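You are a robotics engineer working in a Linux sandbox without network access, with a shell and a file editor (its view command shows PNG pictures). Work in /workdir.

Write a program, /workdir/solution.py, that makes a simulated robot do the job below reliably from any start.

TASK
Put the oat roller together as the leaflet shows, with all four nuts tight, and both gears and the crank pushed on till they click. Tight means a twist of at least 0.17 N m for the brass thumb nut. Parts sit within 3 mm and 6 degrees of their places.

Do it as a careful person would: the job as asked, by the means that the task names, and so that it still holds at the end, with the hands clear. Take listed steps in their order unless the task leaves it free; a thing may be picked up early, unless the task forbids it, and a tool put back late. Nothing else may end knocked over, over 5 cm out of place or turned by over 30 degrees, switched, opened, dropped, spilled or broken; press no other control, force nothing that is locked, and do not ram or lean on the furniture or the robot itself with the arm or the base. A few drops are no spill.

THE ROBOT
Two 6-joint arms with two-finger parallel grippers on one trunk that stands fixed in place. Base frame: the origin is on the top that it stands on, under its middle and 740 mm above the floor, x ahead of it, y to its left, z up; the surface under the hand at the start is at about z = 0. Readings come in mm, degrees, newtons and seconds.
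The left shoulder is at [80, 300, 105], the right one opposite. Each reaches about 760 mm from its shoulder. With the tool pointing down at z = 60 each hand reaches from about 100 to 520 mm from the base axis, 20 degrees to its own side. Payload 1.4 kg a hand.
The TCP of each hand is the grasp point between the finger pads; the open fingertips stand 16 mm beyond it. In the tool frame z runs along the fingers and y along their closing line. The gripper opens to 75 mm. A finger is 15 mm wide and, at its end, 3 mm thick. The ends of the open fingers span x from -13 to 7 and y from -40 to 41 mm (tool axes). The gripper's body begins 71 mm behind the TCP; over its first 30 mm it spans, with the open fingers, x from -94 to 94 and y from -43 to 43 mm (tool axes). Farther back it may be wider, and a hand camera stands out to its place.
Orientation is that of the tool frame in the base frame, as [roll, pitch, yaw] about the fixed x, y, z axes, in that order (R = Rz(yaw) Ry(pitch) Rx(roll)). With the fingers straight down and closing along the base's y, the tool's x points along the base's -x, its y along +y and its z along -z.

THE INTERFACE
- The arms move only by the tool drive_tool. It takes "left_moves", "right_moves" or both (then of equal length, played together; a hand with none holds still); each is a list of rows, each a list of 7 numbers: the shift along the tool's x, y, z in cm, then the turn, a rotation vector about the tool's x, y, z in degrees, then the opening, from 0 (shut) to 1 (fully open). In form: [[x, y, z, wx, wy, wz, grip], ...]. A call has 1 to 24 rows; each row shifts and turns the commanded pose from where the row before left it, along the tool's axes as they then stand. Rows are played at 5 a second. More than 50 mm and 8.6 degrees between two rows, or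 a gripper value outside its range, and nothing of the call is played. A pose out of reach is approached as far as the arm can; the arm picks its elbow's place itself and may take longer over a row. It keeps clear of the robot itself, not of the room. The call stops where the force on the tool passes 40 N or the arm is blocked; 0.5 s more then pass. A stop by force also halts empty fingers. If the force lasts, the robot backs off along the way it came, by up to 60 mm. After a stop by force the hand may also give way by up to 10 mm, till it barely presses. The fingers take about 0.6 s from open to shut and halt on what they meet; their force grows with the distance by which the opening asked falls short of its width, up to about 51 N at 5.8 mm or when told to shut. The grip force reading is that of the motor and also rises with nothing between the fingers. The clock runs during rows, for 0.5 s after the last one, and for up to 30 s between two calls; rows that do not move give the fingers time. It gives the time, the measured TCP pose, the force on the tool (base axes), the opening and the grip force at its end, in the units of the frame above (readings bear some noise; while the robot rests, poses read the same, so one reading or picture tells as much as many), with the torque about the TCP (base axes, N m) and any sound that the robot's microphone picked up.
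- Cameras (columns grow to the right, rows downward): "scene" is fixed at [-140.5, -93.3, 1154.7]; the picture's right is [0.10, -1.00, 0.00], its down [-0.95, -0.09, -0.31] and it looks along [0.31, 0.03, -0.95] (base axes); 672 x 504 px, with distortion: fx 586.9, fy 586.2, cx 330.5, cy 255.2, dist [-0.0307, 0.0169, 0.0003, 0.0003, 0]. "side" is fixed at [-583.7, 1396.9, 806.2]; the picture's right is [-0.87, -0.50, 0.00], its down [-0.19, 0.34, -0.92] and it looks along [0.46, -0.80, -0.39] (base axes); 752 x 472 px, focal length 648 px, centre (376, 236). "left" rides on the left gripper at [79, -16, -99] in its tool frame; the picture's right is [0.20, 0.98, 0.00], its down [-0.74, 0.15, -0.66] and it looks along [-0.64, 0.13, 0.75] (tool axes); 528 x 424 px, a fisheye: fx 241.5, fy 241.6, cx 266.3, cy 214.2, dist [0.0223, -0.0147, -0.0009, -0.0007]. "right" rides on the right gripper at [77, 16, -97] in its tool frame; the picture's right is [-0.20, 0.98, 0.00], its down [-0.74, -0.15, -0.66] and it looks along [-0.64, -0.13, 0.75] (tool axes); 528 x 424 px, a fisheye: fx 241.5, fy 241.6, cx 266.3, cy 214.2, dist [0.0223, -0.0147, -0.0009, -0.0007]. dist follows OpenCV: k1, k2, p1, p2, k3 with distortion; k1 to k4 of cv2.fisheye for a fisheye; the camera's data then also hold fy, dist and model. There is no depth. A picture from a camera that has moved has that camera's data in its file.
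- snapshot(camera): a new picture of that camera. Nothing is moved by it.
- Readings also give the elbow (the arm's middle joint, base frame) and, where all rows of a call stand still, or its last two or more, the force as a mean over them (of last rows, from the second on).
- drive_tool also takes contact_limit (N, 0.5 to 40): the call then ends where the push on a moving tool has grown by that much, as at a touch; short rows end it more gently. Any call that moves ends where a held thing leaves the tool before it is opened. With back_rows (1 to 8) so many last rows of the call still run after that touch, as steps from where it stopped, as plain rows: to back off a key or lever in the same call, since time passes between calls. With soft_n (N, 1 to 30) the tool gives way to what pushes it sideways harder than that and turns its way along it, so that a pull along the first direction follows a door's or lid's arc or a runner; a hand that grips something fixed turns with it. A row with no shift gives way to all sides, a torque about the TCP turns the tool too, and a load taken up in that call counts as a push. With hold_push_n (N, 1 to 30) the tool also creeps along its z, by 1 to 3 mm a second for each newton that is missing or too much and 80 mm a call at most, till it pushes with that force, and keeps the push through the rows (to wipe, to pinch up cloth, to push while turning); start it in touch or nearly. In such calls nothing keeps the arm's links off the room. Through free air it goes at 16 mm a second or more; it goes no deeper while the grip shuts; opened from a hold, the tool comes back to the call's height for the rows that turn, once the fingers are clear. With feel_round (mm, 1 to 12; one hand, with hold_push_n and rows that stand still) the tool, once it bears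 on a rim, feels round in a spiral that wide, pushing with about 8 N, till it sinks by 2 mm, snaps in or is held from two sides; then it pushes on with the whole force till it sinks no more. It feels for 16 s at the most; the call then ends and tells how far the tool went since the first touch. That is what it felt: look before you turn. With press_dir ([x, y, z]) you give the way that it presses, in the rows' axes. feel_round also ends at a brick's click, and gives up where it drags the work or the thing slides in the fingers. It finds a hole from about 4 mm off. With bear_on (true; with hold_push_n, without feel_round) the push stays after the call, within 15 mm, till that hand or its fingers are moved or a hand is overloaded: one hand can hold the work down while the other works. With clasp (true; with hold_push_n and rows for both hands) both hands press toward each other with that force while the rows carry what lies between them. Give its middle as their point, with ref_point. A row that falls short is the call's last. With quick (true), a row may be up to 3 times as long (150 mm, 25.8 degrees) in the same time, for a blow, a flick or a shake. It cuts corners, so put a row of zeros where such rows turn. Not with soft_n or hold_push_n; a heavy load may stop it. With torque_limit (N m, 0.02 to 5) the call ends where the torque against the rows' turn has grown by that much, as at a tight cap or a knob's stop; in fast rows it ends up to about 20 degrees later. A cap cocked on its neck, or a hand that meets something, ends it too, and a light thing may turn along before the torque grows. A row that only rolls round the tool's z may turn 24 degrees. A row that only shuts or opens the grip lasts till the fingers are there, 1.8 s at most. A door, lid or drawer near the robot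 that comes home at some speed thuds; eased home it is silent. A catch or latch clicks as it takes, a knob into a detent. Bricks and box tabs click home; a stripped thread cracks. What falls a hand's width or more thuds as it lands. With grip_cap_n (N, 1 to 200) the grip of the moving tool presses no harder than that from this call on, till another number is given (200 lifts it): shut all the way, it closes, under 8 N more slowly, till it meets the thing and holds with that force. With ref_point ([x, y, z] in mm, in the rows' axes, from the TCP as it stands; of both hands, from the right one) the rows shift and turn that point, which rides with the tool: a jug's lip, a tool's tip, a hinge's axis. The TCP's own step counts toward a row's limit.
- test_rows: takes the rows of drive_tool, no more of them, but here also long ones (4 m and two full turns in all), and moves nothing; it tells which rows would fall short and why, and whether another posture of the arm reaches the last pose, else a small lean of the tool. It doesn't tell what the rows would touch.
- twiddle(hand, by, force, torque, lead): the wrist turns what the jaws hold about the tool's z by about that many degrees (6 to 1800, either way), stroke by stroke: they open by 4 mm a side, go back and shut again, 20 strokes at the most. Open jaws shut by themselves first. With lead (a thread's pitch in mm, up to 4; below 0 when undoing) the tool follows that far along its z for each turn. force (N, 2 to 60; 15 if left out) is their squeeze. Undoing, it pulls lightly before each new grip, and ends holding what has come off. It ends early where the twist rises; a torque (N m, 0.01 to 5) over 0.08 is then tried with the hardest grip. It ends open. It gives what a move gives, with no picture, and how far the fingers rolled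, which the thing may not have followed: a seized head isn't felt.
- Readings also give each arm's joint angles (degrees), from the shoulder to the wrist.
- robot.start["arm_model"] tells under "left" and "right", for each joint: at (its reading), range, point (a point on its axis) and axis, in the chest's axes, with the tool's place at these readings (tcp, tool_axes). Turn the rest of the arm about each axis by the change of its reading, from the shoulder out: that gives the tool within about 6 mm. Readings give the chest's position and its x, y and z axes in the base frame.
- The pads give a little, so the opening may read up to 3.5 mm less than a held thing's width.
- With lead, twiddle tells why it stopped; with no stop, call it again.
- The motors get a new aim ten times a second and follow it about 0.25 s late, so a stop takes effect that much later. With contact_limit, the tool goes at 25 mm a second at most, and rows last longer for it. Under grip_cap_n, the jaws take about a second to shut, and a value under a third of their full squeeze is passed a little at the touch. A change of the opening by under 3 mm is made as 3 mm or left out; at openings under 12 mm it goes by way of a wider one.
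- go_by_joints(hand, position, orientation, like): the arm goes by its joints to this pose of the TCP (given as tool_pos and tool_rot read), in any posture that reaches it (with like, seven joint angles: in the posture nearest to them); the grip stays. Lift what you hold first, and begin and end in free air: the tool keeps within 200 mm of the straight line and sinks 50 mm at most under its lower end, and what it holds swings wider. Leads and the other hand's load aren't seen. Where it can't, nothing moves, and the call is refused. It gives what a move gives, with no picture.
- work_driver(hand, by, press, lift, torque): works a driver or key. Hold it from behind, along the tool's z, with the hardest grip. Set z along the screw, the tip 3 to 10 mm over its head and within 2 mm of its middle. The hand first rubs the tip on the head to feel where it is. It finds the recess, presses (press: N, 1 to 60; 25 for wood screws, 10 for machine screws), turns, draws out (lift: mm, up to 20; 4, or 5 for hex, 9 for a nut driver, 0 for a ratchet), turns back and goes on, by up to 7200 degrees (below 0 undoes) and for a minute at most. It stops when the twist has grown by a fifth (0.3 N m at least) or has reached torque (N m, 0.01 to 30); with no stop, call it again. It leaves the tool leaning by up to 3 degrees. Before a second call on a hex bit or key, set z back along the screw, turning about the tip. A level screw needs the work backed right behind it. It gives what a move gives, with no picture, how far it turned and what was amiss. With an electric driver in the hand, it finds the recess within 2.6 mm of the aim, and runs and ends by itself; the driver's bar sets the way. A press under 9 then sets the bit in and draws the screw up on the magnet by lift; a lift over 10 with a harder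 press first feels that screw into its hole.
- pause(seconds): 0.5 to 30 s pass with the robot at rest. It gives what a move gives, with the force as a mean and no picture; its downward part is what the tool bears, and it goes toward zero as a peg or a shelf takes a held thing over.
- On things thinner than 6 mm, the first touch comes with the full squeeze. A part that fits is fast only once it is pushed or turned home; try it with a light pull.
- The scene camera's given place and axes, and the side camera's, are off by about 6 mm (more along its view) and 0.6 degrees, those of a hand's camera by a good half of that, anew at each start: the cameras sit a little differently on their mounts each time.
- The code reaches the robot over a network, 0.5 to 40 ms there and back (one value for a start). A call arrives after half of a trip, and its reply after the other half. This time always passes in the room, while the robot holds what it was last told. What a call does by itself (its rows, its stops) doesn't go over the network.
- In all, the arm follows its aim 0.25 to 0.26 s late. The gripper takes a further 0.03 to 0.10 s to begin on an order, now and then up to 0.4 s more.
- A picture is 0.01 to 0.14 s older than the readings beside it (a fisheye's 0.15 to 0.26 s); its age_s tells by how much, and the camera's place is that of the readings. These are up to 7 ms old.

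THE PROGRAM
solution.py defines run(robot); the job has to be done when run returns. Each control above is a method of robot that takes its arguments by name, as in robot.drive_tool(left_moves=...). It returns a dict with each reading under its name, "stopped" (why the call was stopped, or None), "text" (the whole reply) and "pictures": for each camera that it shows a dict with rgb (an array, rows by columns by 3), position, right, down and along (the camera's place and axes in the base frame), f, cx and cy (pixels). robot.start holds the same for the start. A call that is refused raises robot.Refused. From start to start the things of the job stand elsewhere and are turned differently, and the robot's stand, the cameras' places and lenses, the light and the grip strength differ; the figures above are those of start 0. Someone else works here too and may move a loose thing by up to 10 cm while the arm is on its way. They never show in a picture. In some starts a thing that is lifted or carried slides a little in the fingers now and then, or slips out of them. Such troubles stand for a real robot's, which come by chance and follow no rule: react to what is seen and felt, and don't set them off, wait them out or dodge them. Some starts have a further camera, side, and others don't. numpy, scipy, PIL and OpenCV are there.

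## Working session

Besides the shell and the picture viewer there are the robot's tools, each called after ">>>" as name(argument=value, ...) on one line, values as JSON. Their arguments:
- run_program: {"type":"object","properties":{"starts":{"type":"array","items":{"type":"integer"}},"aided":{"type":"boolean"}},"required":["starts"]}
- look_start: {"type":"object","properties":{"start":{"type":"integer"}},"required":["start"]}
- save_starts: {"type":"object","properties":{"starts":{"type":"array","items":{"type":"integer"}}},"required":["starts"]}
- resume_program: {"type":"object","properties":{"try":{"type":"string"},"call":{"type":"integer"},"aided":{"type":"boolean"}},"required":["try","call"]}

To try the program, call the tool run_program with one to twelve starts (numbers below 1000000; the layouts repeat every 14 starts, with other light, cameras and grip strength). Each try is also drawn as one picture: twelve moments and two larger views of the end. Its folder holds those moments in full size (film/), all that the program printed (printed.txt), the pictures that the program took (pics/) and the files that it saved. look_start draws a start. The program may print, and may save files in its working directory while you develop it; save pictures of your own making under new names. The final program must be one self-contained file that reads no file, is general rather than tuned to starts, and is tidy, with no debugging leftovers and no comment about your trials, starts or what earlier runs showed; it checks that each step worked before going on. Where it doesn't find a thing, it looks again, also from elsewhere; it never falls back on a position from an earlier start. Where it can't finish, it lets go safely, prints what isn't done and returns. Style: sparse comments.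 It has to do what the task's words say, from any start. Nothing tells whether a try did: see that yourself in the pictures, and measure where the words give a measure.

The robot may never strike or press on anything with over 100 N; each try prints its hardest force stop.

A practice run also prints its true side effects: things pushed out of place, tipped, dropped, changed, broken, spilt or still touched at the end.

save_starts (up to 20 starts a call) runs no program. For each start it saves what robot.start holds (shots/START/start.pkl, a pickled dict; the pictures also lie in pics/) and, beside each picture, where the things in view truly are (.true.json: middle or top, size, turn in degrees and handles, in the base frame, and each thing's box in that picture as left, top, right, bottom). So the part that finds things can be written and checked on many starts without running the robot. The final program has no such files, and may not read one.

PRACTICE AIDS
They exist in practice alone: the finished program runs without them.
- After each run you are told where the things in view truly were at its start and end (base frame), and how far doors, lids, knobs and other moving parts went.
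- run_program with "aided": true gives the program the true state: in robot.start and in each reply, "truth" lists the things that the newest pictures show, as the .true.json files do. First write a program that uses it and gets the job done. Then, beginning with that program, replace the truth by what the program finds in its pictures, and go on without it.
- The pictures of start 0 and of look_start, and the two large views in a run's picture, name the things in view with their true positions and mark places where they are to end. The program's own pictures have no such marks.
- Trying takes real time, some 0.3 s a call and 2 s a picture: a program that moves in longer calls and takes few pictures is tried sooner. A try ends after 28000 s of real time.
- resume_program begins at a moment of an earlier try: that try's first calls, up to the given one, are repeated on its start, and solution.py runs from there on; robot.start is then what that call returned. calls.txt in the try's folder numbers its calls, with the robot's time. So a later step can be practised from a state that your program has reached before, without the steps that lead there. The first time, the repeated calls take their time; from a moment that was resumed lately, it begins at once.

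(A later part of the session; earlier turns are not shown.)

```bash
cd /workdir && cat src/a_geom.py src/b_shape.py src/c_view.py
```

```text
from functools import cached_property, lru_cache
from itertools import islice, product

import cv2
import numpy as np
from scipy.linalg import block_diag
from scipy.spatial import ConvexHull, cKDTree
from scipy.spatial.distance import cdist
from scipy.spatial.transform import Rotation


# ---------------------------------------------------------------- poses

def unit(v):
    v = np.asarray(v, float)
    return v / (np.linalg.norm(v, axis=-1, keepdims=True) + 1e-12)


def rotvec(w):
    return cv2.Rodrigues(np.asarray(w, float))[0]


def log_rot(R):
    return Rotation.from_matrix(R).as_rotvec()


def pose(R=None, p=(0, 0, 0)):
    T = np.eye(4)
    if R is not None:
        T[:3, :3] = R
    T[:3, 3] = p
    return T


def shift(x=0.0, y=0.0, z=0.0):
    return pose(None, (x, y, z))


def turn(axis, deg):
    a = np.radians(deg)
    i, j = (axis + 1) % 3, (axis + 2) % 3
    T = np.zeros(np.shape(a) + (4, 4))
    T[..., axis, axis] = T[..., 3, 3] = 1
    T[..., i, i] = T[..., j, j] = np.cos(a)
    T[..., j, i] = np.sin(a)
    T[..., i, j] = -T[..., j, i]
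    return T


def rx(deg):
    return turn(0, deg)


def ry(deg):
    return turn(1, deg)


def rz(deg):
    return turn(2, deg)


def inv(T):
    return np.linalg.inv(T)


def apply(T, P):
    P = np.asarray(P, float)
    if T.ndim == 2:
        return P @ T[:3, :3].T + T[:3, 3]
    return P @ np.swapaxes(T[..., :3, :3], -1, -2) + (T[..., None, :3, 3] if P.ndim > 1 else T[..., :3, 3])


def moved(T, d):
    T = T.copy()
    T[..., :3, 3] += d
    return T


def nudge(T, twist):
    """T moved by a small turn and shift given in its own frame."""
    return T @ pose(rotvec(twist[:3]), twist[3:])


def twist_of(T):
    return np.r_[log_rot(T[:3, :3]), T[:3, 3]]


def adjoint(T):
    R = T[:3, :3]
    return np.block([[R, np.zeros((3, 3))], [np.cross(T[:3, 3], R.T).T, R]])


def gap(A, B):
    """Distance (mm) and angle (degrees) between two poses."""
    c = (np.trace(A[:3, :3].T @ B[:3, :3]) - 1) / 2
    return float(np.linalg.norm(A[:3, 3] - B[:3, 3])), float(np.degrees(np.arccos(np.clip(c, -1, 1))))


def blend(A, B, t):
    R = A[:3, :3] @ rotvec(t * log_rot(A[:3, :3].T @ B[:3, :3]))
    return pose(R, (1 - t) * A[:3, 3] + t * B[:3, 3])


def yaw_of(T):
    return float(np.degrees(np.arctan2(T[1, 0] - T[0, 1], T[0, 0] + T[1, 1])))


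def wrap(deg):
    return (deg + 180.0) % 360.0 - 180.0


DOWN = ry(180)


# ---------------------------------------------------------------- cameras

class Lens:
    def __init__(self, pic):
        self.fx, self.fy = pic['f'], pic.get('fy', pic['f'])
        self.cx, self.cy = pic['cx'], pic['cy']
        self.fish = pic.get('model') == 'fisheye'
        self.k = np.zeros(5)
        if pic.get('dist') is not None:
            self.k[:len(pic['dist'])] = pic['dist']
        self.h, self.w = pic['rgb'].shape[:2]

    def _bend(self, x, y):
        k1, k2, p1, p2, k3 = self.k
        r2 = np.minimum(x * x + y * y, 2.0)
        g = 1 + r2 * (k1 + r2 * (k2 + r2 * k3))
        return (x * g + 2 * p1 * x * y + p2 * (r2 + 2 * x * x),
                y * g + p1 * (r2 + 2 * y * y) + 2 * p2 * x * y)

    def _swell(self, t):
        t2 = np.minimum(t * t, 2.2)
        k = self.k
        return 1 + t2 * (k[0] + t2 * (k[1] + t2 * (k[2] + t2 * k[3])))

    def project(self, P):
        P = np.asarray(P, float)
        x, y, z = P[..., 0], P[..., 1], P[..., 2]
        if self.fish:
            r = np.sqrt(x * x + y * y) + 1e-9
            t = np.arctan2(r, z)
            s = t * self._swell(t) / r
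            x, y = x * s, y * s
        else:
            z = np.maximum(z, 1e-3)
            x, y = self._bend(x / z, y / z)
        return np.stack([self.cx + self.fx * x, self.cy + self.fy * y], -1)

    def rays(self, uv):
        uv = np.asarray(uv, float)
        a, b = (uv[..., 0] - self.cx) / self.fx, (uv[..., 1] - self.cy) / self.fy
        if self.fish:
            r = np.sqrt(a * a + b * b) + 1e-9
            t = r
            for _ in range(8):
                t = r / self._swell(t)
            return np.stack([a / r * np.sin(t), b / r * np.sin(t), np.cos(t)], -1)
        x, y = a, b
        for _ in range(8):
            u, v = self._bend(x, y)
            x, y = x + a - u, y + b - v
        return unit(np.stack([x, y, np.ones_like(x)], -1))


def camera_pose(pic):
    u, _, vt = np.linalg.svd(np.array([pic['right'], pic['down'], pic['along']], float).T)
    return pose(u @ vt, pic['position'])


# ---------------------------------------------------------------- arm kinematics

UPPER, FORE, WRIST = 264.0, np.array([60.0, 245.0]), 74.0
TCP_FROM_WRIST = np.array([44.2, 0.0, 166.2])
STRAIGHT = float(np.degrees(np.arctan2(*FORE)))
Q_LOW = np.array([-148.0, -88, 2, -88, 2, -118])
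Q_HIGH = np.array([173.0, 118, 175, 88, 178, 118])


class Chain:
    """Joints: yaw, three pitches, wrist swing, wrist roll."""

    def __init__(self, side):
        self.sign = -1.0 if side == 'left' else 1.0
        self.foot = np.array([60.0, -300.0 * self.sign, 104.8])

    def frames(self, q):
        q = np.moveaxis(np.asarray(q, float), -1, 0)
        F = [shift(*self.foot) @ rz(self.sign * q[0])]
        F.append(F[-1] @ shift(20) @ ry(q[1]))
        F.append(F[-1] @ shift(z=UPPER) @ ry(q[2]))
        F.append(F[-1] @ shift(-FORE[0], 0, FORE[1]) @ ry(q[3]))
        F.append(F[-1] @ shift(z=WRIST) @ rx(self.sign * (q[4] - 90)))
        F.append(F[-1] @ rz(self.sign * q[5]))
        return F

    def forward(self, q):
        return self.frames(q)[-1] @ shift(*TCP_FROM_WRIST)

    def axes(self, F):
        return [s * f[..., :3, k] for f, k, s in zip(F, (2, 1, 1, 1, 0, 2), (self.sign, 1, 1, 1, self.sign, self.sign))]

    def effort(self, q, point, force):
        """Joint torques (N m) that put a force (base axes) on a point given in the tool frame."""
        F = self.frames(q)
        p = apply(F[-1], TCP_FROM_WRIST + point)
        return np.stack([np.sum(a * np.cross(p - f[..., :3, 3], force), -1) for f, a in zip(F, self.axes(F))], -1) / 1000

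    def inverse(self, T):
        """Joint angles for one pose or a stack of poses, and the least margin to a limit (degrees)."""
        R = T[..., :3, :3]
        w = T[..., :3, 3] - R @ TCP_FROM_WRIST - self.foot
        yaw = np.arctan2(w[..., 1], w[..., 0])
        c, s = np.cos(yaw)[..., None], np.sin(yaw)[..., None]
        out, across, up = c * R[..., 0, :] + s * R[..., 1, :], c * R[..., 1, :] - s * R[..., 0, :], R[..., 2, :]
        pitch = np.arctan2(out[..., 2], up[..., 2]) % (2 * np.pi)
        swing = -np.arcsin(np.clip(across[..., 2], -1, 1))
        roll = np.arctan2(across[..., 0], across[..., 1])
        r = np.hypot(w[..., 0], w[..., 1]) - 20 - WRIST * np.sin(pitch)
        z = w[..., 2] - WRIST * np.cos(pitch)
        fore, kink = np.hypot(*FORE), np.arctan2(*FORE)
        cos_elbow = (r * r + z * z - UPPER ** 2 - fore ** 2) / (2 * UPPER * fore)
        elbow = np.arccos(np.clip(cos_elbow, -1, 1))
        shoulder = np.arctan2(r, z) - np.arctan2(fore * np.sin(elbow), UPPER + fore * np.cos(elbow))
        q = np.degrees(np.stack([self.sign * yaw, shoulder, elbow + kink, pitch - shoulder - elbow - kink,
                                 np.pi / 2 + self.sign * swing, self.sign * roll], -1))
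        margin = np.minimum(q - Q_LOW, Q_HIGH - q).min(-1)
        stretch = np.where(cos_elbow < 1, np.degrees(elbow) - 8, -8 - 100 * (cos_elbow - 1))
        return q, np.minimum(margin, stretch)


# ---------------------------------------------------------------- shapes

PAINTS = ('table', 'dark', 'green', 'red', 'brass', 'white', 'steel', 'wood')


class Shape:
    """A union of convex solids, with sampled creases, cylinder limbs and surface points."""

    def __init__(self, step=2.5):
        self.step = step
        self.solids, self.corners, self.paint = [], [], []
        self.lines, self.marks, self.rods = [], [], []

    def _along(self, a, b):
        a, b = np.asarray(a, float), np.asarray(b, float)
        n = int(np.linalg.norm(b - a) / self.step + 0.63) or 1
        return a + np.outer((np.arange(n) + 0.5) / n, b - a), np.tile(unit(b - a), (n, 1))

    def _circle(self, centre, axis, r, n=None):
        n = n or max(12, int(2 * np.pi * r / self.step))
        u, v = np.eye(3)[(axis + 1) % 3], np.eye(3)[(axis + 2) % 3]
        t = 2 * np.pi * (np.arange(n)[:, None] + 0.5) / n
        return centre + r * (np.cos(t) * u + np.sin(t) * v), np.cos(t) * v - np.sin(t) * u

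    def loft(self, a, b, paint, creases=True):
        """The convex solid between two matching polygons."""
        a, b = np.asarray(a, float), np.asarray(b, float)
        a2, b2 = np.roll(a, -1, 0), np.roll(b, -1, 0)
        normals = unit(np.vstack([np.cross(a, a2).sum(0), np.cross(b, b2).sum(0), np.cross(b2 - a, b - a2)]))
        corners = np.vstack([a, b])
        normals *= np.sign(np.sum(normals * (np.vstack([a[0], b[0], a]) - corners.mean(0)), 1))[:, None]
        self.solids.append(np.c_[normals, -(corners @ normals.T).max(0)])
        self.corners.append(corners)
        self.paint.append(paint)
        if creases:
            for ends in ((a, a2), (b, b2), (a, b)):
                self.lines += [self._along(p, q) for p, q in zip(*ends)]
        return self

    def prism(self, axis, lo, hi, outline, paint):
        return self.loft(*[[np.roll([h, *p], axis) for p in outline] for h in (lo, hi)], paint)

    def box(self, x, y, z, paint):
        return self.prism(2, *z, [(x[0], y[0]), (x[1], y[0]), (x[1], y[1]), (x[0], y[1])], paint)

    def rod(self, axis, lo, hi, r, paint, at=(0, 0), r_hi=None, rims=(True, True)):
        ends, radii = [np.roll([h, *at], axis).astype(float) for h in (lo, hi)], (r, r_hi or r)
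        self.loft(*[self._circle(e, axis, s, 12 if r < 8 else 20)[0] for e, s in zip(ends, radii)], paint, False)
        self.lines += [self._circle(e, axis, s) for e, s, rim in zip(ends, radii, rims) if rim]
        if r_hi is None:
            centres, axes = self._along(*ends)
            self.rods.append(np.c_[centres, axes, np.full(len(centres), r)])
        return self

    def hole(self, axis, level, r, at=(0, 0)):
        self.marks.append(self._circle(np.roll([level, *at], axis), axis, r))
        return self

    def depth(self, P):
        """Signed distance (a lower bound) of points from each solid."""
        return np.maximum.reduceat(P @ self.planes[:, :3].T + self.planes[:, 3], self.first, -1)

    def done(self):
        self.planes = np.vstack(self.solids)
        self.first = np.cumsum([0] + [len(s) for s in self.solids[:-1]])
        self.hull = np.vstack(self.corners)
        self.middle = (self.hull.min(0) + self.hull.max(0)) / 2
        self.radius = np.linalg.norm(self.hull - self.middle, axis=1).max()
        P, D = (np.vstack(x) for x in zip(*self.lines))
        u = unit(np.cross(D, [0.31, 0.53, 0.79]))
        t = np.arange(16)[:, None, None] * np.pi / 8
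        inside = self.depth(P + 0.7 * (np.cos(t) * u + np.sin(t) * np.cross(D, u))).min(-1) < 1e-6
        count = inside.sum(0)
        crease = (count < 7) | ((count > 9) & (count < 15))
        P, D = (np.vstack(x) for x in zip((P[crease], D[crease]), *self.marks))
        rods = np.vstack(self.rods) if self.rods else np.zeros((0, 7))
        self.point = np.vstack([P, rods[:, :3], rods[:, :3]])
        self.along = np.vstack([D, rods[:, 3:6], rods[:, 3:6]])
        self.limb = np.r_[np.zeros(len(P)), rods[:, 6], -rods[:, 6]]
        return self

    @cached_property
    def skin(self):
        """Points on the outer surface, and the paint at each."""
        points, paints, pitch = [], [], max(2.0, self.step / 3)
        for corners, paint in zip(self.corners, self.paint):
            a, b = np.split(corners, 2)
            a2, b2 = np.roll(a, -1, 0), np.roll(b, -1, 0)
            quads = list(zip(a, a2, b, b2))
            quads += [(p, q, cap.mean(0), cap.mean(0)) for cap, cap2 in ((a, a2), (b, b2)) for p, q in zip(cap, cap2)]
            for p, q, r, s in quads:
                u = np.linspace(0, 1, int(max(np.linalg.norm(q - p), np.linalg.norm(s - r)) / pitch) + 2)[:, None]
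                v = np.linspace(0, 1, int(np.linalg.norm(r - p) / pitch) + 2)[:, None, None]
                points.append(((1 - v) * (p + u * (q - p)) + v * (r + u * (s - r))).reshape(-1, 3))
                paints.append(np.full(len(points[-1]), PAINTS.index(paint)))
        P, paints = np.vstack(points), np.concatenate(paints)
        keep = np.unique(np.round(P / (1.5 * pitch)).astype(int), axis=0, return_index=True)[1]
        keep = keep[self.depth(P[keep]).min(1) > -0.3]
        return P[keep], paints[keep]

    @cached_property
    def balls(self):
        """Spheres (x, y, z, radius) that cover the surface."""
        P = self.skin[0]
        cell = np.unique(np.round(P / 24).astype(int), axis=0, return_inverse=True)[1].ravel()
        groups = [P[cell == k] for k in range(cell.max() + 1)]
        centres = [(g.min(0) + g.max(0)) / 2 for g in groups]
        return np.array([[*c, np.linalg.norm(g - c, axis=1).max()] for c, g in zip(centres, groups)])

    def edges(self, eye):
        """Edge points as seen from eye (in the shape's frame)."""
        v = eye - self.point
        v -= self.along * np.sum(v * self.along, 1)[:, None]
        s = np.abs(self.limb) / np.maximum(np.linalg.norm(v, axis=1), 2 * np.abs(self.limb) + 1e-6)
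        v = unit(v)
        return (self.point + (np.abs(self.limb) * s)[:, None] * v
                + (self.limb * np.sqrt(1 - s * s))[:, None] * np.cross(self.along, v))

    def cast(self, eye, P, swell=0.0):
        """Fraction of the way from eye to each point at which each solid is entered (inf: missed)."""
        a = self.planes[:, :3] @ eye + self.planes[:, 3] - swell
        b = (P - eye) @ self.planes[:, :3].T
        t = -a / np.where(np.abs(b) < 1e-9, 1e-9, b)
        enter = np.maximum.reduceat(np.where(b <= -1e-9, t, 0.0), self.first, 1)
        leave = np.minimum.reduceat(np.where(b > -1e-9, t, np.inf), self.first, 1)
        return np.where(enter < leave, enter, np.inf)

    def hides(self, eye, P, swell=-0.25):
        d = unit(P - eye)
        c = self.middle - eye
        near = np.flatnonzero(np.linalg.norm(c - d * np.maximum(d @ c, 0)[:, None], axis=1) < self.radius + abs(swell))
        out = np.zeros(len(P), bool)
        if len(near):
            out[near] = self.cast(eye, P[near], swell).min(1) < 1
        return out


# ---------------------------------------------------------------- pictures

def lookup(image, uv, mode=cv2.INTER_LINEAR):
    flat = np.clip(np.asarray(uv, np.float32).reshape(-1, 2), -9, 9000)
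    grid = np.zeros((len(flat) // 512 + 1, 512, 2), np.float32)
    grid.reshape(-1, 2)[:len(flat)] = flat
    out = cv2.remap(image, grid, None, mode).reshape(grid.size // 2, -1)[:len(flat)]
    return out.reshape(uv.shape[:-1] + image.shape[2:])


class View:
    def __init__(self, pic):
        self.lens = Lens(pic)
        self.rgb = pic['rgb'][..., :3].astype(np.float32)
        self.soft = cv2.GaussianBlur(self.rgb, (0, 0), 0.5)
        grain = np.abs(self.rgb - cv2.blur(self.rgb, (3, 3)))[self.rgb.sum(2) > 60]
        self.floor = 2.0 + 1.2 * float(np.median(grain))
        self.fields = {}

    def field(self, blur):
        """Edge strength with its doubled direction angle, blurred."""
        if not self.fields:
            im = cv2.GaussianBlur(self.rgb, (0, 0), 0.8)
            gx, gy = cv2.Scharr(im, -1, 1, 0) / 32, cv2.Scharr(im, -1, 0, 1) / 32
            a, b = (gx * gx - gy * gy).sum(2), 2 * (gx * gy).sum(2)
            power = np.hypot(a, b)
            size = np.sqrt(power)
            local = cv2.dilate(size, np.ones((5, 5), np.uint8))
            scale = power / (power + 4 * self.floor ** 2) * size / (local + 1e-3) / (power + 1e-3)
            self.fields[0] = np.dstack([a * scale, b * scale]).astype(np.float32)
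        if blur not in self.fields:
            self.fields[blur] = cv2.GaussianBlur(self.fields[0], (0, 0), blur) * np.float32(np.hypot(1, blur))
        return self.fields[blur]

    def inside(self, Pc, uv):
        ok = (uv[..., 0] > 3) & (uv[..., 0] < self.lens.w - 4) & (uv[..., 1] > 3) & (uv[..., 1] < self.lens.h - 4)
        return ok & (unit(Pc)[..., 2] > 0.47)

    def trace(self, Pc, Dc):
        """Pixels of edge points, their normals, and the pixels moved along these per mm."""
        uv = self.lens.project(Pc)
        J = np.stack([self.lens.project(Pc + 0.05 * e) - uv for e in np.eye(3)], -1) / 0.05
        t = np.einsum('nij,nj->ni', J, Dc)
        n = unit(t)[:, ::-1] * [1, -1]
        return uv, n, np.einsum('ni,nij->nj', n, J), np.linalg.norm(t, axis=1)

    def peaks(self, uv, n, reach):
        """Offsets along n of the colour edges near uv, and their strengths (0 to 1)."""
        s = np.arange(-reach - 1, reach + 1.01, 0.5)
        line = uv[:, None] + s[:, None] * n[:, None]
        t = (n[:, ::-1] * [1, -1])[:, None]
        profile = sum(lookup(self.soft, line + k * t, cv2.INTER_CUBIC) for k in (-1, 0, 1)) / 3
        g = np.linalg.norm(profile[:, 2:] - profile[:, :-2], axis=2)
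        a, b, c = g[:, :-2], g[:, 1:-1], g[:, 2:]
        offset = s[2:-2] + 0.25 * np.clip((a - c) / np.minimum(a - 2 * b + c, -1e-6), -1, 1)
        strength = b * b / (b * b + 6 * self.floor ** 2) * np.sqrt(b / (b.max(1, keepdims=True) + 1e-6))
        return offset, np.where((b >= a) & (b > c) & (b > self.floor), strength, 0.0)


def associate(offset, strength, expected, spread):
    """The likeliest edge for each point, and its weight."""
    like = strength * np.exp(-0.5 * ((offset - expected[:, None]) / spread) ** 2)
    rows, best = np.arange(len(like)), like.argmax(1)
    return offset[rows, best], like[rows, best] ** 2 / (like.sum(1) + 0.1) / 0.9
```

```bash
cd /workdir && cat src/d_parts.py src/e_world.py
```

```text
# ---------------------------------------------------------------- the kit
# Kit frame: origin under the middle of the base, x along the rollers toward the gears, y toward the back stop.

PLATE, FRAME_TOP, BAR_TOP, STUD_TOP, SHAFT_Z = 20.0, 102.0, 112.0, 124.0, 96.5
STUD_X, STUD_Y, ROLLER_Y = 39.0, 42.0, 16.0
STUDS = [(a * STUD_X, b * STUD_Y) for a in (-1, 1) for b in (-1, 1)]


def add_walls(s, lo, hi, wall, paint):
    def ring(x, y, z):
        return [(-x, -y, z), (x, -y, z), (x, y, z), (-x, y, z)]
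    loops = [(ring(x, y, z), ring(x - wall, y - wall, z)) for x, y, z in (lo, hi)]
    for k in range(4):
        s.loft(*[[out[k - 1], out[k], inner[k], inner[k - 1]] for out, inner in loops], paint)


@lru_cache(None)
def shape_of(kind):
    s = Shape(1.5 if kind in ('nut', 'white gear', 'brass gear') else 2.5)
    if kind == 'base':
        s.box((-85, 85), (-72, 72), (0, PLATE), 'dark').box((-26, 26), (59.5, 66), (PLATE, 30), 'dark')
        for at in STUDS:
            s.rod(2, PLATE, STUD_TOP, 2.9, 'steel', at)
    elif kind == 'frame':
        s.box((-7.9, 7.9), (-54, 54), (0, 71.5), 'green').box((7.9, 22), (-54, 54), (0, 6), 'green')
        s.prism(0, -7.9, 7.9, [(-10.5, 71.5), (10.5, 71.5), (10.5, 80), (8.5, 82), (-8.5, 82), (-10.5, 80)], 'green')
        s.loft(*[[(x, -46, 6), (x, 46, 6), (x, 3, 58), (x, -3, 58)] for x in (7.9, 10.6)], 'green', False)
        for a in (-1, 1):
            s.prism(0, -7.9, 7.9, [(a * 21.5, 71.5), (a * 54, 71.5), (a * 54, 82), (a * 23.5, 82), (a * 21.5, 80)], 'green')
            s.hole(2, 82, 3.9, (0, a * STUD_Y))
    elif kind == 'bar':
        s.box((-8, 8), (-54, 54), (0, 9.8), 'steel').rod(2, 9.8, 21, 2.3, 'steel')
        s.hole(2, 9.8, 3.8, (0, -STUD_Y)).hole(2, 9.8, 3.8, (0, STUD_Y))
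    elif kind == 'nut':
        s.rod(2, 4, 15, 11.75, 'brass').hole(2, 15, 3.1)
    elif kind == 'white gear':
        s.rod(2, 0, 12, 17.6, 'white').hole(2, 12, 3.8).hole(2, 0, 3.8)
    elif kind == 'brass gear':
        s.rod(2, 0, 12, 14.2, 'brass').hole(2, 12, 5).hole(2, 0, 5)
    elif kind == 'fluted roller':
        s.rod(0, -30, 30, 15.5, 'steel').rod(0, -46, -30, 4.9, 'steel').rod(0, 30, 72, 4.9, 'steel')
    elif kind == 'black roller':
        s.rod(0, -30, 30, 15.5, 'dark').rod(0, -46, -30, 4.9, 'steel').rod(0, 30, 48, 4.9, 'steel')
        s.rod(0, 48, 58.5, 4, 'steel')
    elif kind == 'crank':
        s.rod(0, 0, 17, 10.8, 'green').hole(0, 0, 5).box((11.2, 17), (-6.5, 6.5), (-55, 0), 'green')
        s.rod(0, 11.2, 17, 6.5, 'green', (0, -55)).rod(0, 21, 58, 11, 'wood', (0, -55), rims=(False, False))
        s.rod(0, 58, 61, 11, 'wood', (0, -55), 8, rims=(False, True))
    elif kind == 'hopper':
        levels = [(30, 20.6, 0), (30, 20.6, 26), (54, 46, 66), (54, 46, 76)]
        for lo, hi in zip(levels, levels[1:]):
            add_walls(s, lo, hi, 3, 'white')
        for a in (-1, 1):
            s.box((a * 30, a * 47), (-20, 20), (0, 4.5), 'white').hole(2, 4.5, 3.6, (a * STUD_X, 0))
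    elif kind == 'lid':
        s.box((-56, 56), (-48, 48), (6, 10.8), 'red').box((-49, 49), (-41, 41), (0, 6), 'red').rod(2, 15, 33, 12.5, 'red')
    elif kind == 'box':
        add_walls(s, (29, 58.4, 0), (29, 58.4, 40), 4.4, 'wood')
        s.box((-25, 25), (-55, 55), (0, 4), 'wood').rod(1, -77.5, -62.5, 9.4, 'red', (22, 0))
        s.rod(1, -62.5, -58.4, 5.5, 'red', (22, 0))
    elif kind == 'cradle':
        s.box((-50, 50), (-48, 48), (0, 4), 'wood')
        for x in ((-44, -34), (34, 44)):
            s.box(x, (-48, 48), (4, 20.5), 'wood')
            for y in ((-48, -37.4), (-22.6, 22.6), (37.4, 48)):
                s.box(x, y, (20.5, 29.5), 'wood')
    elif kind == 'leaflet':
        s.step = 24
        s.prism(1, -213, 213, [(0, 0), (263, 152), (0, 152)], 'white')
    return s.done()


ROUND = ('nut', 'white gear', 'brass gear')
ROLLERS = ('fluted roller', 'black roller')
COUNT = {'base': 1, 'leaflet': 1, 'lid': 1, 'hopper': 1, 'frame': 2, 'box': 1, 'cradle': 1, 'crank': 1,
         'bar': 2, 'white gear': 1, 'brass gear': 1, 'nut': 4}
WEIGHT = {'frame': 4.0, 'bar': 1.3, 'fluted roller': 3.5, 'black roller': 3.5, 'hopper': 0.8, 'lid': 0.8,
          'box': 0.6, 'crank': 0.6}


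# ---------------------------------------------------------------- the hand (tool frame)

FINGER = [(15.4, 5.5, -5, 0, 3.1, 3.1), (0, 5.7, -18.4, 0, 5.4, 5), (-30.6, 6.5, -46, 2, 14.5, 4), (-60, 6.1, -80, 3.6, 28, 15)]
FINGER_BULK = [(16, 7, -7, 0, 3.2, 3.2), (0, 7, -21, 0, 5.8, 5.8), (-31, 7.5, -49, 0, 15, 12), (-71, 8, -94, 0, 32, 30)]


def camera_mount(sign):
    R = np.array([[-sign * 0.2029, -0.7385, -0.6430], [0.9792, -sign * 0.1531, -sign * 0.1331], [0, -0.6566, 0.7542]])
    u, _, vt = np.linalg.svd(R)
    return pose(u @ vt, (79.0, sign * 16.4, -99.5))


def add_fingers(s, sections, opening):
    for side in (-1, 1):
        loops = [[(x, side * (opening / 2 + y), z) for x, y in ((front, inner), (front, outer), (back, rear), (back, inner))]
                 for z, front, back, inner, outer, rear in sections]
        for a, b in zip(loops, loops[1:]):
            s.loft(a, b, 'dark', False)
            s.marks += [s._along(p, q) for p, q in zip(a, b)]
        s.marks += [s._along(loops[0][k], loops[0][k - 1]) for k in range(4)]
    s.lines = s.marks[:1]


@lru_cache(64)
def finger_shape(opening):
    s = Shape(1.5)
    add_fingers(s, FINGER, opening)
    return s.done()


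@lru_cache(256)
def hand_shape(opening, sign=None):
    """The room that the hand takes; with sign, that arm's camera is included."""
    s = Shape(12)
    add_fingers(s, FINGER_BULK, opening)
    half = max(45, opening / 2 + 32)
    s.box((-94, 8), (-half, half), (-84, -62), 'dark').box((-88, 0), (-48, 48), (-100, -84), 'dark')
    s.rod(2, -200, -100, 33, 'dark', (-44, 0))
    if sign:
        y = sign * 16.4
        s.box((60, 99), (y - 17, y + 17), (-120, -82), 'dark').box((-20, 70), sorted((-sign * 8, y + sign * 7)), (-124, -96), 'dark')
    return s.done()


# ---------------------------------------------------------------- what is known: one Kalman filter for arms, cameras and things

def spread(turn_deg, shift_mm):
    return np.r_[np.radians(np.broadcast_to(turn_deg, 3)), np.broadcast_to(shift_mm, 3)].astype(float)


class Thing:
    """A rigid thing; rel is its pose on its parent (a hand, another thing, or the table if None)."""

    def __init__(self, world, kind, rel):
        self.kind, self.shape = kind, shape_of(kind)
        self.at = world.add(np.ones(6))
        self.rel, self.parent = rel, None
        self.fitted = self.lost = False
        self.match = None

    @property
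    def pose(self):
        return self.rel if self.parent is None else self.parent.pose @ self.rel

    @property
    def middle(self):
        return apply(self.pose, self.shape.middle)

    def jacobian(self, size):
        J = np.zeros((6, size)) if self.parent is None else adjoint(inv(self.rel)) @ self.parent.jacobian(size)
        J[:, self.at] += np.eye(6)
        return J

    def save(self):
        return self.rel

    def correct(self, saved, dx):
        self.rel = nudge(saved, dx[self.at])


class Track:
    """The edges of one shape that a picture should show."""

    def __init__(self, view, thing, Z, blockers):
        self.view, self.thing, self.shape = view, thing, thing.shape
        eye = inv(Z)[:3, 3]
        P = self.shape.edges(eye)
        Pc = apply(Z, P)
        shown = np.flatnonzero(view.inside(Pc, view.lens.project(Pc)))
        for shape, B, swell in [(self.shape, Z, -0.25)] + blockers:
            if len(shown):
                I = inv(B)
                shown = shown[~shape.hides(I[:3, 3], apply(I, Pc[shown]), swell)]
        self.shown = shown
        self.slop = np.zeros(6)
        if len(shown):
            self.lay(Z)

    def lay(self, Z):
        self.Z = Z
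        self.P = self.shape.edges(inv(Z)[:3, 3])[self.shown]
        self.uv, self.n, g, length = self.view.trace(apply(Z, self.P), self.shape.along[self.shown] @ Z[:3, :3].T)
        g = g @ Z[:3, :3]
        self.J = np.c_[np.cross(self.P, g), g]
        self.share = np.minimum(length * self.shape.step / 3, 1)

    def measure(self, Z, reach):
        self.lay(Z)
        self.offset, self.strength = self.view.peaks(self.uv, self.n, reach)

    def normal_equations(self, change, blur):
        offset, w = associate(self.offset, self.strength, self.J @ change, blur)
        self.hit = w * (np.abs(offset - self.J @ change) < 1.0)
        w = w * self.share / (0.3 + 0.4 * blur * blur)
        return self.J.T @ (self.J * w[:, None]), self.J.T @ (w * offset)

    @property
    def quality(self):
        return float(np.minimum(self.hit * 1.6, 1) @ self.share / self.share.sum())

    def slide(self, limit, rng):
        """A sample of the edge points: pixels, doubled normal angles, and how the pixels move with the pose."""
        i = rng.permutation(len(self.P))[:limit]
        J = np.stack([self.view.lens.project(apply(nudge(self.Z, e), self.P[i])) - self.uv[i] for e in np.eye(6) * 1e-3], -1)
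        n = self.n[i]
        return self.uv[i], np.c_[n[:, 0] ** 2 - n[:, 1] ** 2, 2 * n[:, 0] * n[:, 1]] * self.share[i, None], J * 1e3


class FingerTrack(Track):
    """The outline of the dark fingers against whatever lies behind them."""

    def __init__(self, view, hand, Z):
        self.view, self.thing, self.shape = view, hand, finger_shape(round(hand.opening, 1))
        self.shown, self.slop = np.arange(len(self.shape.point)), np.zeros(6)
        self.lay(Z)
        eye, d = inv(Z)[:3, 3], unit(self.J[:, 3:])
        a, b = (self.shape.hides(eye, eye + (self.P + k * d - eye) * 3, 0) for k in (0.7, -0.7))
        self.shown = np.flatnonzero((a != b) & (self.uv[:, 1] < 270))
        self.outward = np.where(a, -1, 1)[self.shown, None, None]
        self.lay(Z)

    def measure(self, Z, reach):
        super().measure(Z, reach)
        n, grey = self.n[:, None], self.view.soft.mean(2)
        inner, outer = (lookup(grey, self.uv[:, None] + self.offset[..., None] * n + k * self.outward * n) for k in (-2, 2))
        self.strength = self.strength * (outer > 1.3 * inner)


def root(S):
    values, vectors = np.linalg.eigh(S)
    return vectors * np.sqrt(np.maximum(values, 0))


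def search(view, uv, angle, J, rng, count=3000):
    """The best few of the unit-normal draws g that move the edge pixels uv by J g."""
    def score(G, blur):
        field = lookup(view.field(blur), uv + np.einsum('nij,mj->mni', J, G, optimize=True))
        return np.einsum('mni,ni->m', field, angle) / np.abs(angle).sum() - 0.003 * np.sum(G * G, 1)

    metric = np.einsum('nij,nik->jk', J, J) / len(J)
    G = rng.normal(size=(count, J.shape[2])) * 1.3
    G = G[np.argsort(-score(G, 2.5))[:200]]
    found = []
    while len(G) and len(found) < 5:
        g = G[0]
        G = G[np.einsum('mj,jk,mk->m', G - g, metric, G - g) > 9]
        for size, blur in ((2.0, 2.5), (1.2, 1.2), (0.8, 1.2), (0.5, 1.2)):
            tries = g + rng.normal(size=(150, len(g))) @ root(inv(metric / size ** 2 + 4 * np.eye(len(g)))).T
            tries[0] = g
            scores = score(tries, blur)
            g = tries[scores.argmax()]
        found.append((scores.max(), g))
    return max(found, key=lambda f: f[0])[1]


class World:
    MODEL_ERROR = spread(0.12, 0.15)

    def __init__(self):
        self.P = np.zeros((0, 0))
        self.things, self.hands, self.eyes = [], [], []
        self.rng = np.random.default_rng(1)

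    def add(self, sd):
        start = len(self.P)
        self.P = block_diag(self.P, np.diag(np.square(sd)))
        return slice(start, len(self.P))

    def of(self, *kinds):
        return [t for t in self.things if t.kind in kinds]

    def put(self, thing, rel, parent, sd, axes=None):
        """Sets a thing's pose anew; sd is along the axes of the pose `axes` (given in the thing's frame)."""
        thing.rel, thing.parent, thing.lost = rel, parent, False
        self.P[thing.at, :] = self.P[:, thing.at] = 0
        self.loosen(thing, sd, axes)

    def loosen(self, thing, sd, axes=None):
        A = np.eye(6) if axes is None else adjoint(axes)
        self.P[thing.at, thing.at] += A @ np.diag(np.square(sd)) @ A.T

    def hand_over(self, thing, parent):
        """Lets a thing ride on another parent from now on."""
        J, T = thing.jacobian(len(self.P)), thing.pose
        thing.parent, thing.rel = parent, T if parent is None else inv(parent.pose) @ T
        if parent is not None:
            J = J - adjoint(inv(thing.rel)) @ parent.jacobian(len(self.P))
        self.P[thing.at, :] = J @ self.P
        self.P[:, thing.at] = self.P @ J.T

    def pin(self, thing, rel, sd, axes=None):
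        """Takes in that a thing must be at rel on its parent, to within sd."""
        A = np.eye(6) if axes is None else adjoint(axes)
        S = self.P[thing.at, thing.at] + A @ np.diag(np.square(sd)) @ A.T
        gain = self.P[:, thing.at] @ inv(S)
        self.correct([(x, x.save()) for x in self.things + self.eyes], gain @ twist_of(inv(thing.rel) @ rel))
        self.P -= gain @ S @ gain.T

    def put_on_table(self, thing, T, mm, deg):
        deg = 0.01 if thing.kind in ROUND and abs(T[2, 2]) > 0.9 else deg
        self.put(thing, T, None, spread((0.05, 0.05, deg), (mm, mm, 0.08)), pose(T[:3, :3].T, thing.shape.middle))

    def blockers(self, eye, skip):
        I = inv(eye.camera)
        out = [(t.shape, I @ t.pose, 0.6) for t in self.things if t is not skip and not t.lost]
        return out + [(hand_shape(round(h.opening)), I @ h.pose, 0.5 if h is eye else 12) for h in self.hands]

    def tracks(self, view, eye, things):
        I = inv(eye.camera)
        out = []
        for t in things:
            if not t.lost and t.kind != 'leaflet' and np.linalg.norm(apply(I, t.middle)) < eye.sight:
                track = Track(view, t, I @ t.pose, self.blockers(eye, t))
                if len(track.shown) > 10 and track.share.sum() > 8:
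                    out.append(track)
        return out

    def linearise(self, eye, tracks):
        size, I = len(self.P), inv(eye.camera)
        Jc = eye.camera_jacobian(size)
        Zs = [I @ t.thing.pose for t in tracks]
        return Zs, np.vstack([t.thing.jacobian(size) - adjoint(inv(Z)) @ Jc for t, Z in zip(tracks, Zs)])

    def solve(self, eye, tracks, state, schedule):
        """Iterated update; state holds the saved estimate and the correction so far."""
        saved, dx = state
        R = block_diag(*[adjoint(shift(*t.shape.middle)) @ np.diag(self.MODEL_ERROR ** 2)
                         @ adjoint(shift(*t.shape.middle)).T for t in tracks])
        for reach, blur in schedule:
            Zs, A = self.linearise(eye, tracks)
            S = A @ self.P @ A.T + R
            for t, Z in zip(tracks, Zs):
                t.measure(nudge(Z, t.slop), reach)
            y = y0 = A @ dx + np.concatenate([t.slop for t in tracks])
            for _ in range(3):
                H, b = zip(*[t.normal_equations(d, blur) for t, d in zip(tracks, (y - y0).reshape(-1, 6))])
                H = block_diag(*H)
                gain = inv(np.eye(len(S)) + H @ S)
                u = gain @ (np.concatenate(b) + H @ y0)
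                y = S @ u
            dx[:] = self.P @ A.T @ u
            for t, slop in zip(tracks, (R @ u).reshape(-1, 6)):
                t.slop = slop
            self.correct(saved, dx)
        B = self.P @ A.T
        return B @ gain @ H @ B.T

    def correct(self, saved, dx):
        for item, value in saved:
            item.correct(value, dx)

    def seek(self, view, eye, tracks, state, P):
        """A coarse search over what the covariance P leaves open; True if that was more than a pixel or two."""
        A = self.linearise(eye, tracks)[1]
        parts = [t.slide(max(25, 300 // len(tracks)), self.rng) for t in tracks]
        L = root(P)
        J = np.concatenate([p[2] @ a for p, a in zip(parts, np.split(A @ L, len(tracks)))])
        _, sizes, ways = np.linalg.svd(J.reshape(-1, len(L)) / np.sqrt(len(J)), full_matrices=False)
        if sizes[0] < 1.3:
            return False
        ways = ways[:6].T
        g = search(view, np.vstack([p[0] for p in parts]), np.vstack([p[1] for p in parts]), J @ ways, self.rng)
        state[1][:] += L @ ways @ g
        self.correct(*state)
        return True

    def observe(self, eye, view, things=None, fingers=False):
        """Updates everything from one picture; each thing's match says how well it showed (None: not in view)."""
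        things = self.things if things is None else things
        state = [(x, x.save()) for x in self.things + self.eyes], np.zeros(len(self.P))
        own = np.zeros(len(self.P), bool)
        for t in self.things:
            t.match, own[t.at] = None, True
        tracks = self.tracks(view, eye, things)
        fixed = [t for t in tracks if t.thing.parent is not eye]
        if fixed:
            P = self.P - self.P[:, own] @ np.linalg.solve(self.P[np.ix_(own, own)] + 1e-10 * np.eye(own.sum()), self.P[own])
            if self.seek(view, eye, fixed, state, P if eye.settled else self.P):
                tracks = self.tracks(view, eye, things)
        sought = False
        for t in tracks:
            at, P = t.thing.at, np.zeros_like(self.P)
            P[at, at] = self.P[at, at]
            if eye.settled or t.thing.parent is eye:
                sought |= self.seek(view, eye, [t], state, P)
        if sought:
            tracks = self.tracks(view, eye, things)
        extra = [FingerTrack(view, eye, inv(eye.camera) @ eye.pose)] if fingers else []
        if not tracks + extra:
            return []
        wide = [(12, 6), (9, 4), (7, 3)] if not eye.settled else []
        self.solve(eye, tracks + extra, state, wide + [(5, 2), (4, 1.3), (3, 0.9)])
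        for t in tracks:
            t.thing.match = t.quality
        good = [t for t in tracks if t.quality > 0.38] + [t for t in extra if t.quality > 0.5]
        if good:
            self.P -= self.solve(eye, good, state, [(3, 0.9), (3, 0.7)])
            self.P = (self.P + self.P.T) / 2
        else:
            self.correct(state[0], 0 * state[1])
        return tracks + extra


class FixedEye:
    sight, settled = 3000.0, False

    def __init__(self, world, pic):
        self.camera = camera_pose(pic)
        self.at = world.add(spread(0.6, (5, 5, 12)))
        world.eyes.append(self)

    def camera_jacobian(self, size):
        J = np.zeros((6, size))
        J[:, self.at] = np.eye(6)
        return J

    def save(self):
        return self.camera

    def correct(self, saved, dx):
        self.camera = nudge(saved, dx[self.at])


class ArmModel:
    """Where an arm truly is for given readings: the errors of its mount, its joints and its camera."""
    CAMERA, STAND, ZERO, SAG, GAIN, PLAY = (slice(6 * i, 6 * i + 6) for i in range(6))
    PLAY_SD = np.array([0.05, 0.05, 0.05, 0.1, 0.1, 0.1])
    MID = np.array([0, 10, 100, 60, 90, 0])
    MASSES = ((1, (0, 0, 132), 12), (2, (-50, 0, 120), 10), (3, (-40, 0, 50), 4.5), (4, (0, 0, 30), 4), (5, (14, 0, 71), 6))
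    sight = 520.0

    def __init__(self, world, side):
        self.world, self.side, self.chain = world, side, Chain(side)
        self.mount = camera_mount(self.chain.sign)
        self.error = np.zeros(36)
        self.at = world.add(np.r_[spread(0.3, (2, 2, 5)), spread((0.8, 0.8, 0.01), (8, 8, 4)), 1, 1, 1, 3, 3, 3,
                                  0, 0.08, 0.08, 0.5, 0.7, 0.7, np.full(6, 0.3), self.PLAY_SD])
        self.q = self.seen_at = self.MID
        self.opening, self.load, self.looks = 75.0, 0.0, 0
        world.hands.append(self)
        world.eyes.append(self)

    @property
    def settled(self):
        return self.looks > 1

    def torques(self, q):
        F = self.chain.frames(q)
        masses = [(k, apply(F[k], p), w) for k, p, w in self.MASSES + ((5, TCP_FROM_WRIST, self.load),)]
        out = []
        for j, a in enumerate(self.chain.axes(F)):
            m = sum(w * (p - F[j][..., :3, 3]) for k, p, w in masses if k >= j) / 1000
            out.append(m[..., 0] * a[..., 1] - m[..., 1] * a[..., 0])
        return np.stack(out, -1)

    def stand(self, e):
        foot = shift(*self.chain.foot[:2])
        return nudge(foot, e[self.STAND]) @ inv(foot)

    def joint_error(self, q, e, torques):
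        return e[self.ZERO] + e[self.SAG] * torques + e[self.GAIN] * (q - self.MID) / 100 + e[self.PLAY]

    def links(self, q):
        F = self.chain.frames(q + self.joint_error(q, self.error, self.torques(q)))
        return [self.stand(self.error) @ f for f in F]

    def tool_at(self, q):
        return self.links(q)[-1] @ shift(*TCP_FROM_WRIST)

    def joints_for(self, T, exact=True):
        """The readings at which the tool is truly at T, and their least margin to a limit."""
        true, margin = self.chain.inverse(inv(self.stand(self.error)) @ T)
        q = true - self.joint_error(true, self.error, 0)
        q = true - self.joint_error(q, self.error, self.torques(q) if exact else np.array([0, 6, 5, 0.3, 0, 0]))
        inner = np.minimum(q - Q_LOW, Q_HIGH - q).min(-1)
        return q, np.where(true[..., 2] < STRAIGHT + 0.01, margin, np.minimum(inner, np.minimum(q[..., 2], true[..., 2]) - STRAIGHT - 8))

    @property
    def pose(self):
        key = self.q.tobytes() + self.error.tobytes() + bytes([int(10 * self.load)])
        if self.__dict__.get('key') != key:
            self.key, self.tool, self.slopes = key, self.tool_at(self.q), None
        return self.tool

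    @property
    def camera(self):
        return self.pose @ nudge(self.mount, self.error[self.CAMERA])

    def jacobian(self, size):
        I = inv(self.pose)
        if self.slopes is None:
            torques = self.torques(self.q)
            true, stand = self.q + self.joint_error(self.q, self.error, torques), self.stand(self.error)
            D = I @ stand @ self.chain.forward(true + 1e-3 * np.eye(6))
            J = np.stack([D[:, 2, 1], D[:, 0, 2], D[:, 1, 0], *D[:, :3, 3].T]) * 1e3
            foot = adjoint(I @ stand @ shift(*self.chain.foot[:2]))
            self.slopes = np.hstack([np.zeros((6, 6)), foot, J, J * torques, J * (self.q - self.MID) / 100, J])
        out = np.zeros((6, size))
        out[:, self.at] = self.slopes
        return out

    def camera_jacobian(self, size):
        J = adjoint(inv(self.camera) @ self.pose) @ self.jacobian(size)
        J[:, self.at.start:self.at.start + 6] += np.eye(6)
        return J

    def forget_play(self, keep):
        at, P = slice(self.at.stop - 6, self.at.stop), self.world.P
        self.error[self.PLAY] *= keep
        P[at, :] *= keep
        P[:, at] *= keep
        P[at, at] += np.diag(self.PLAY_SD ** 2 * (1 - keep * keep))

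    def save(self):
        return self.error.copy()

    def correct(self, saved, dx):
        self.error = saved + dx[self.at]
```

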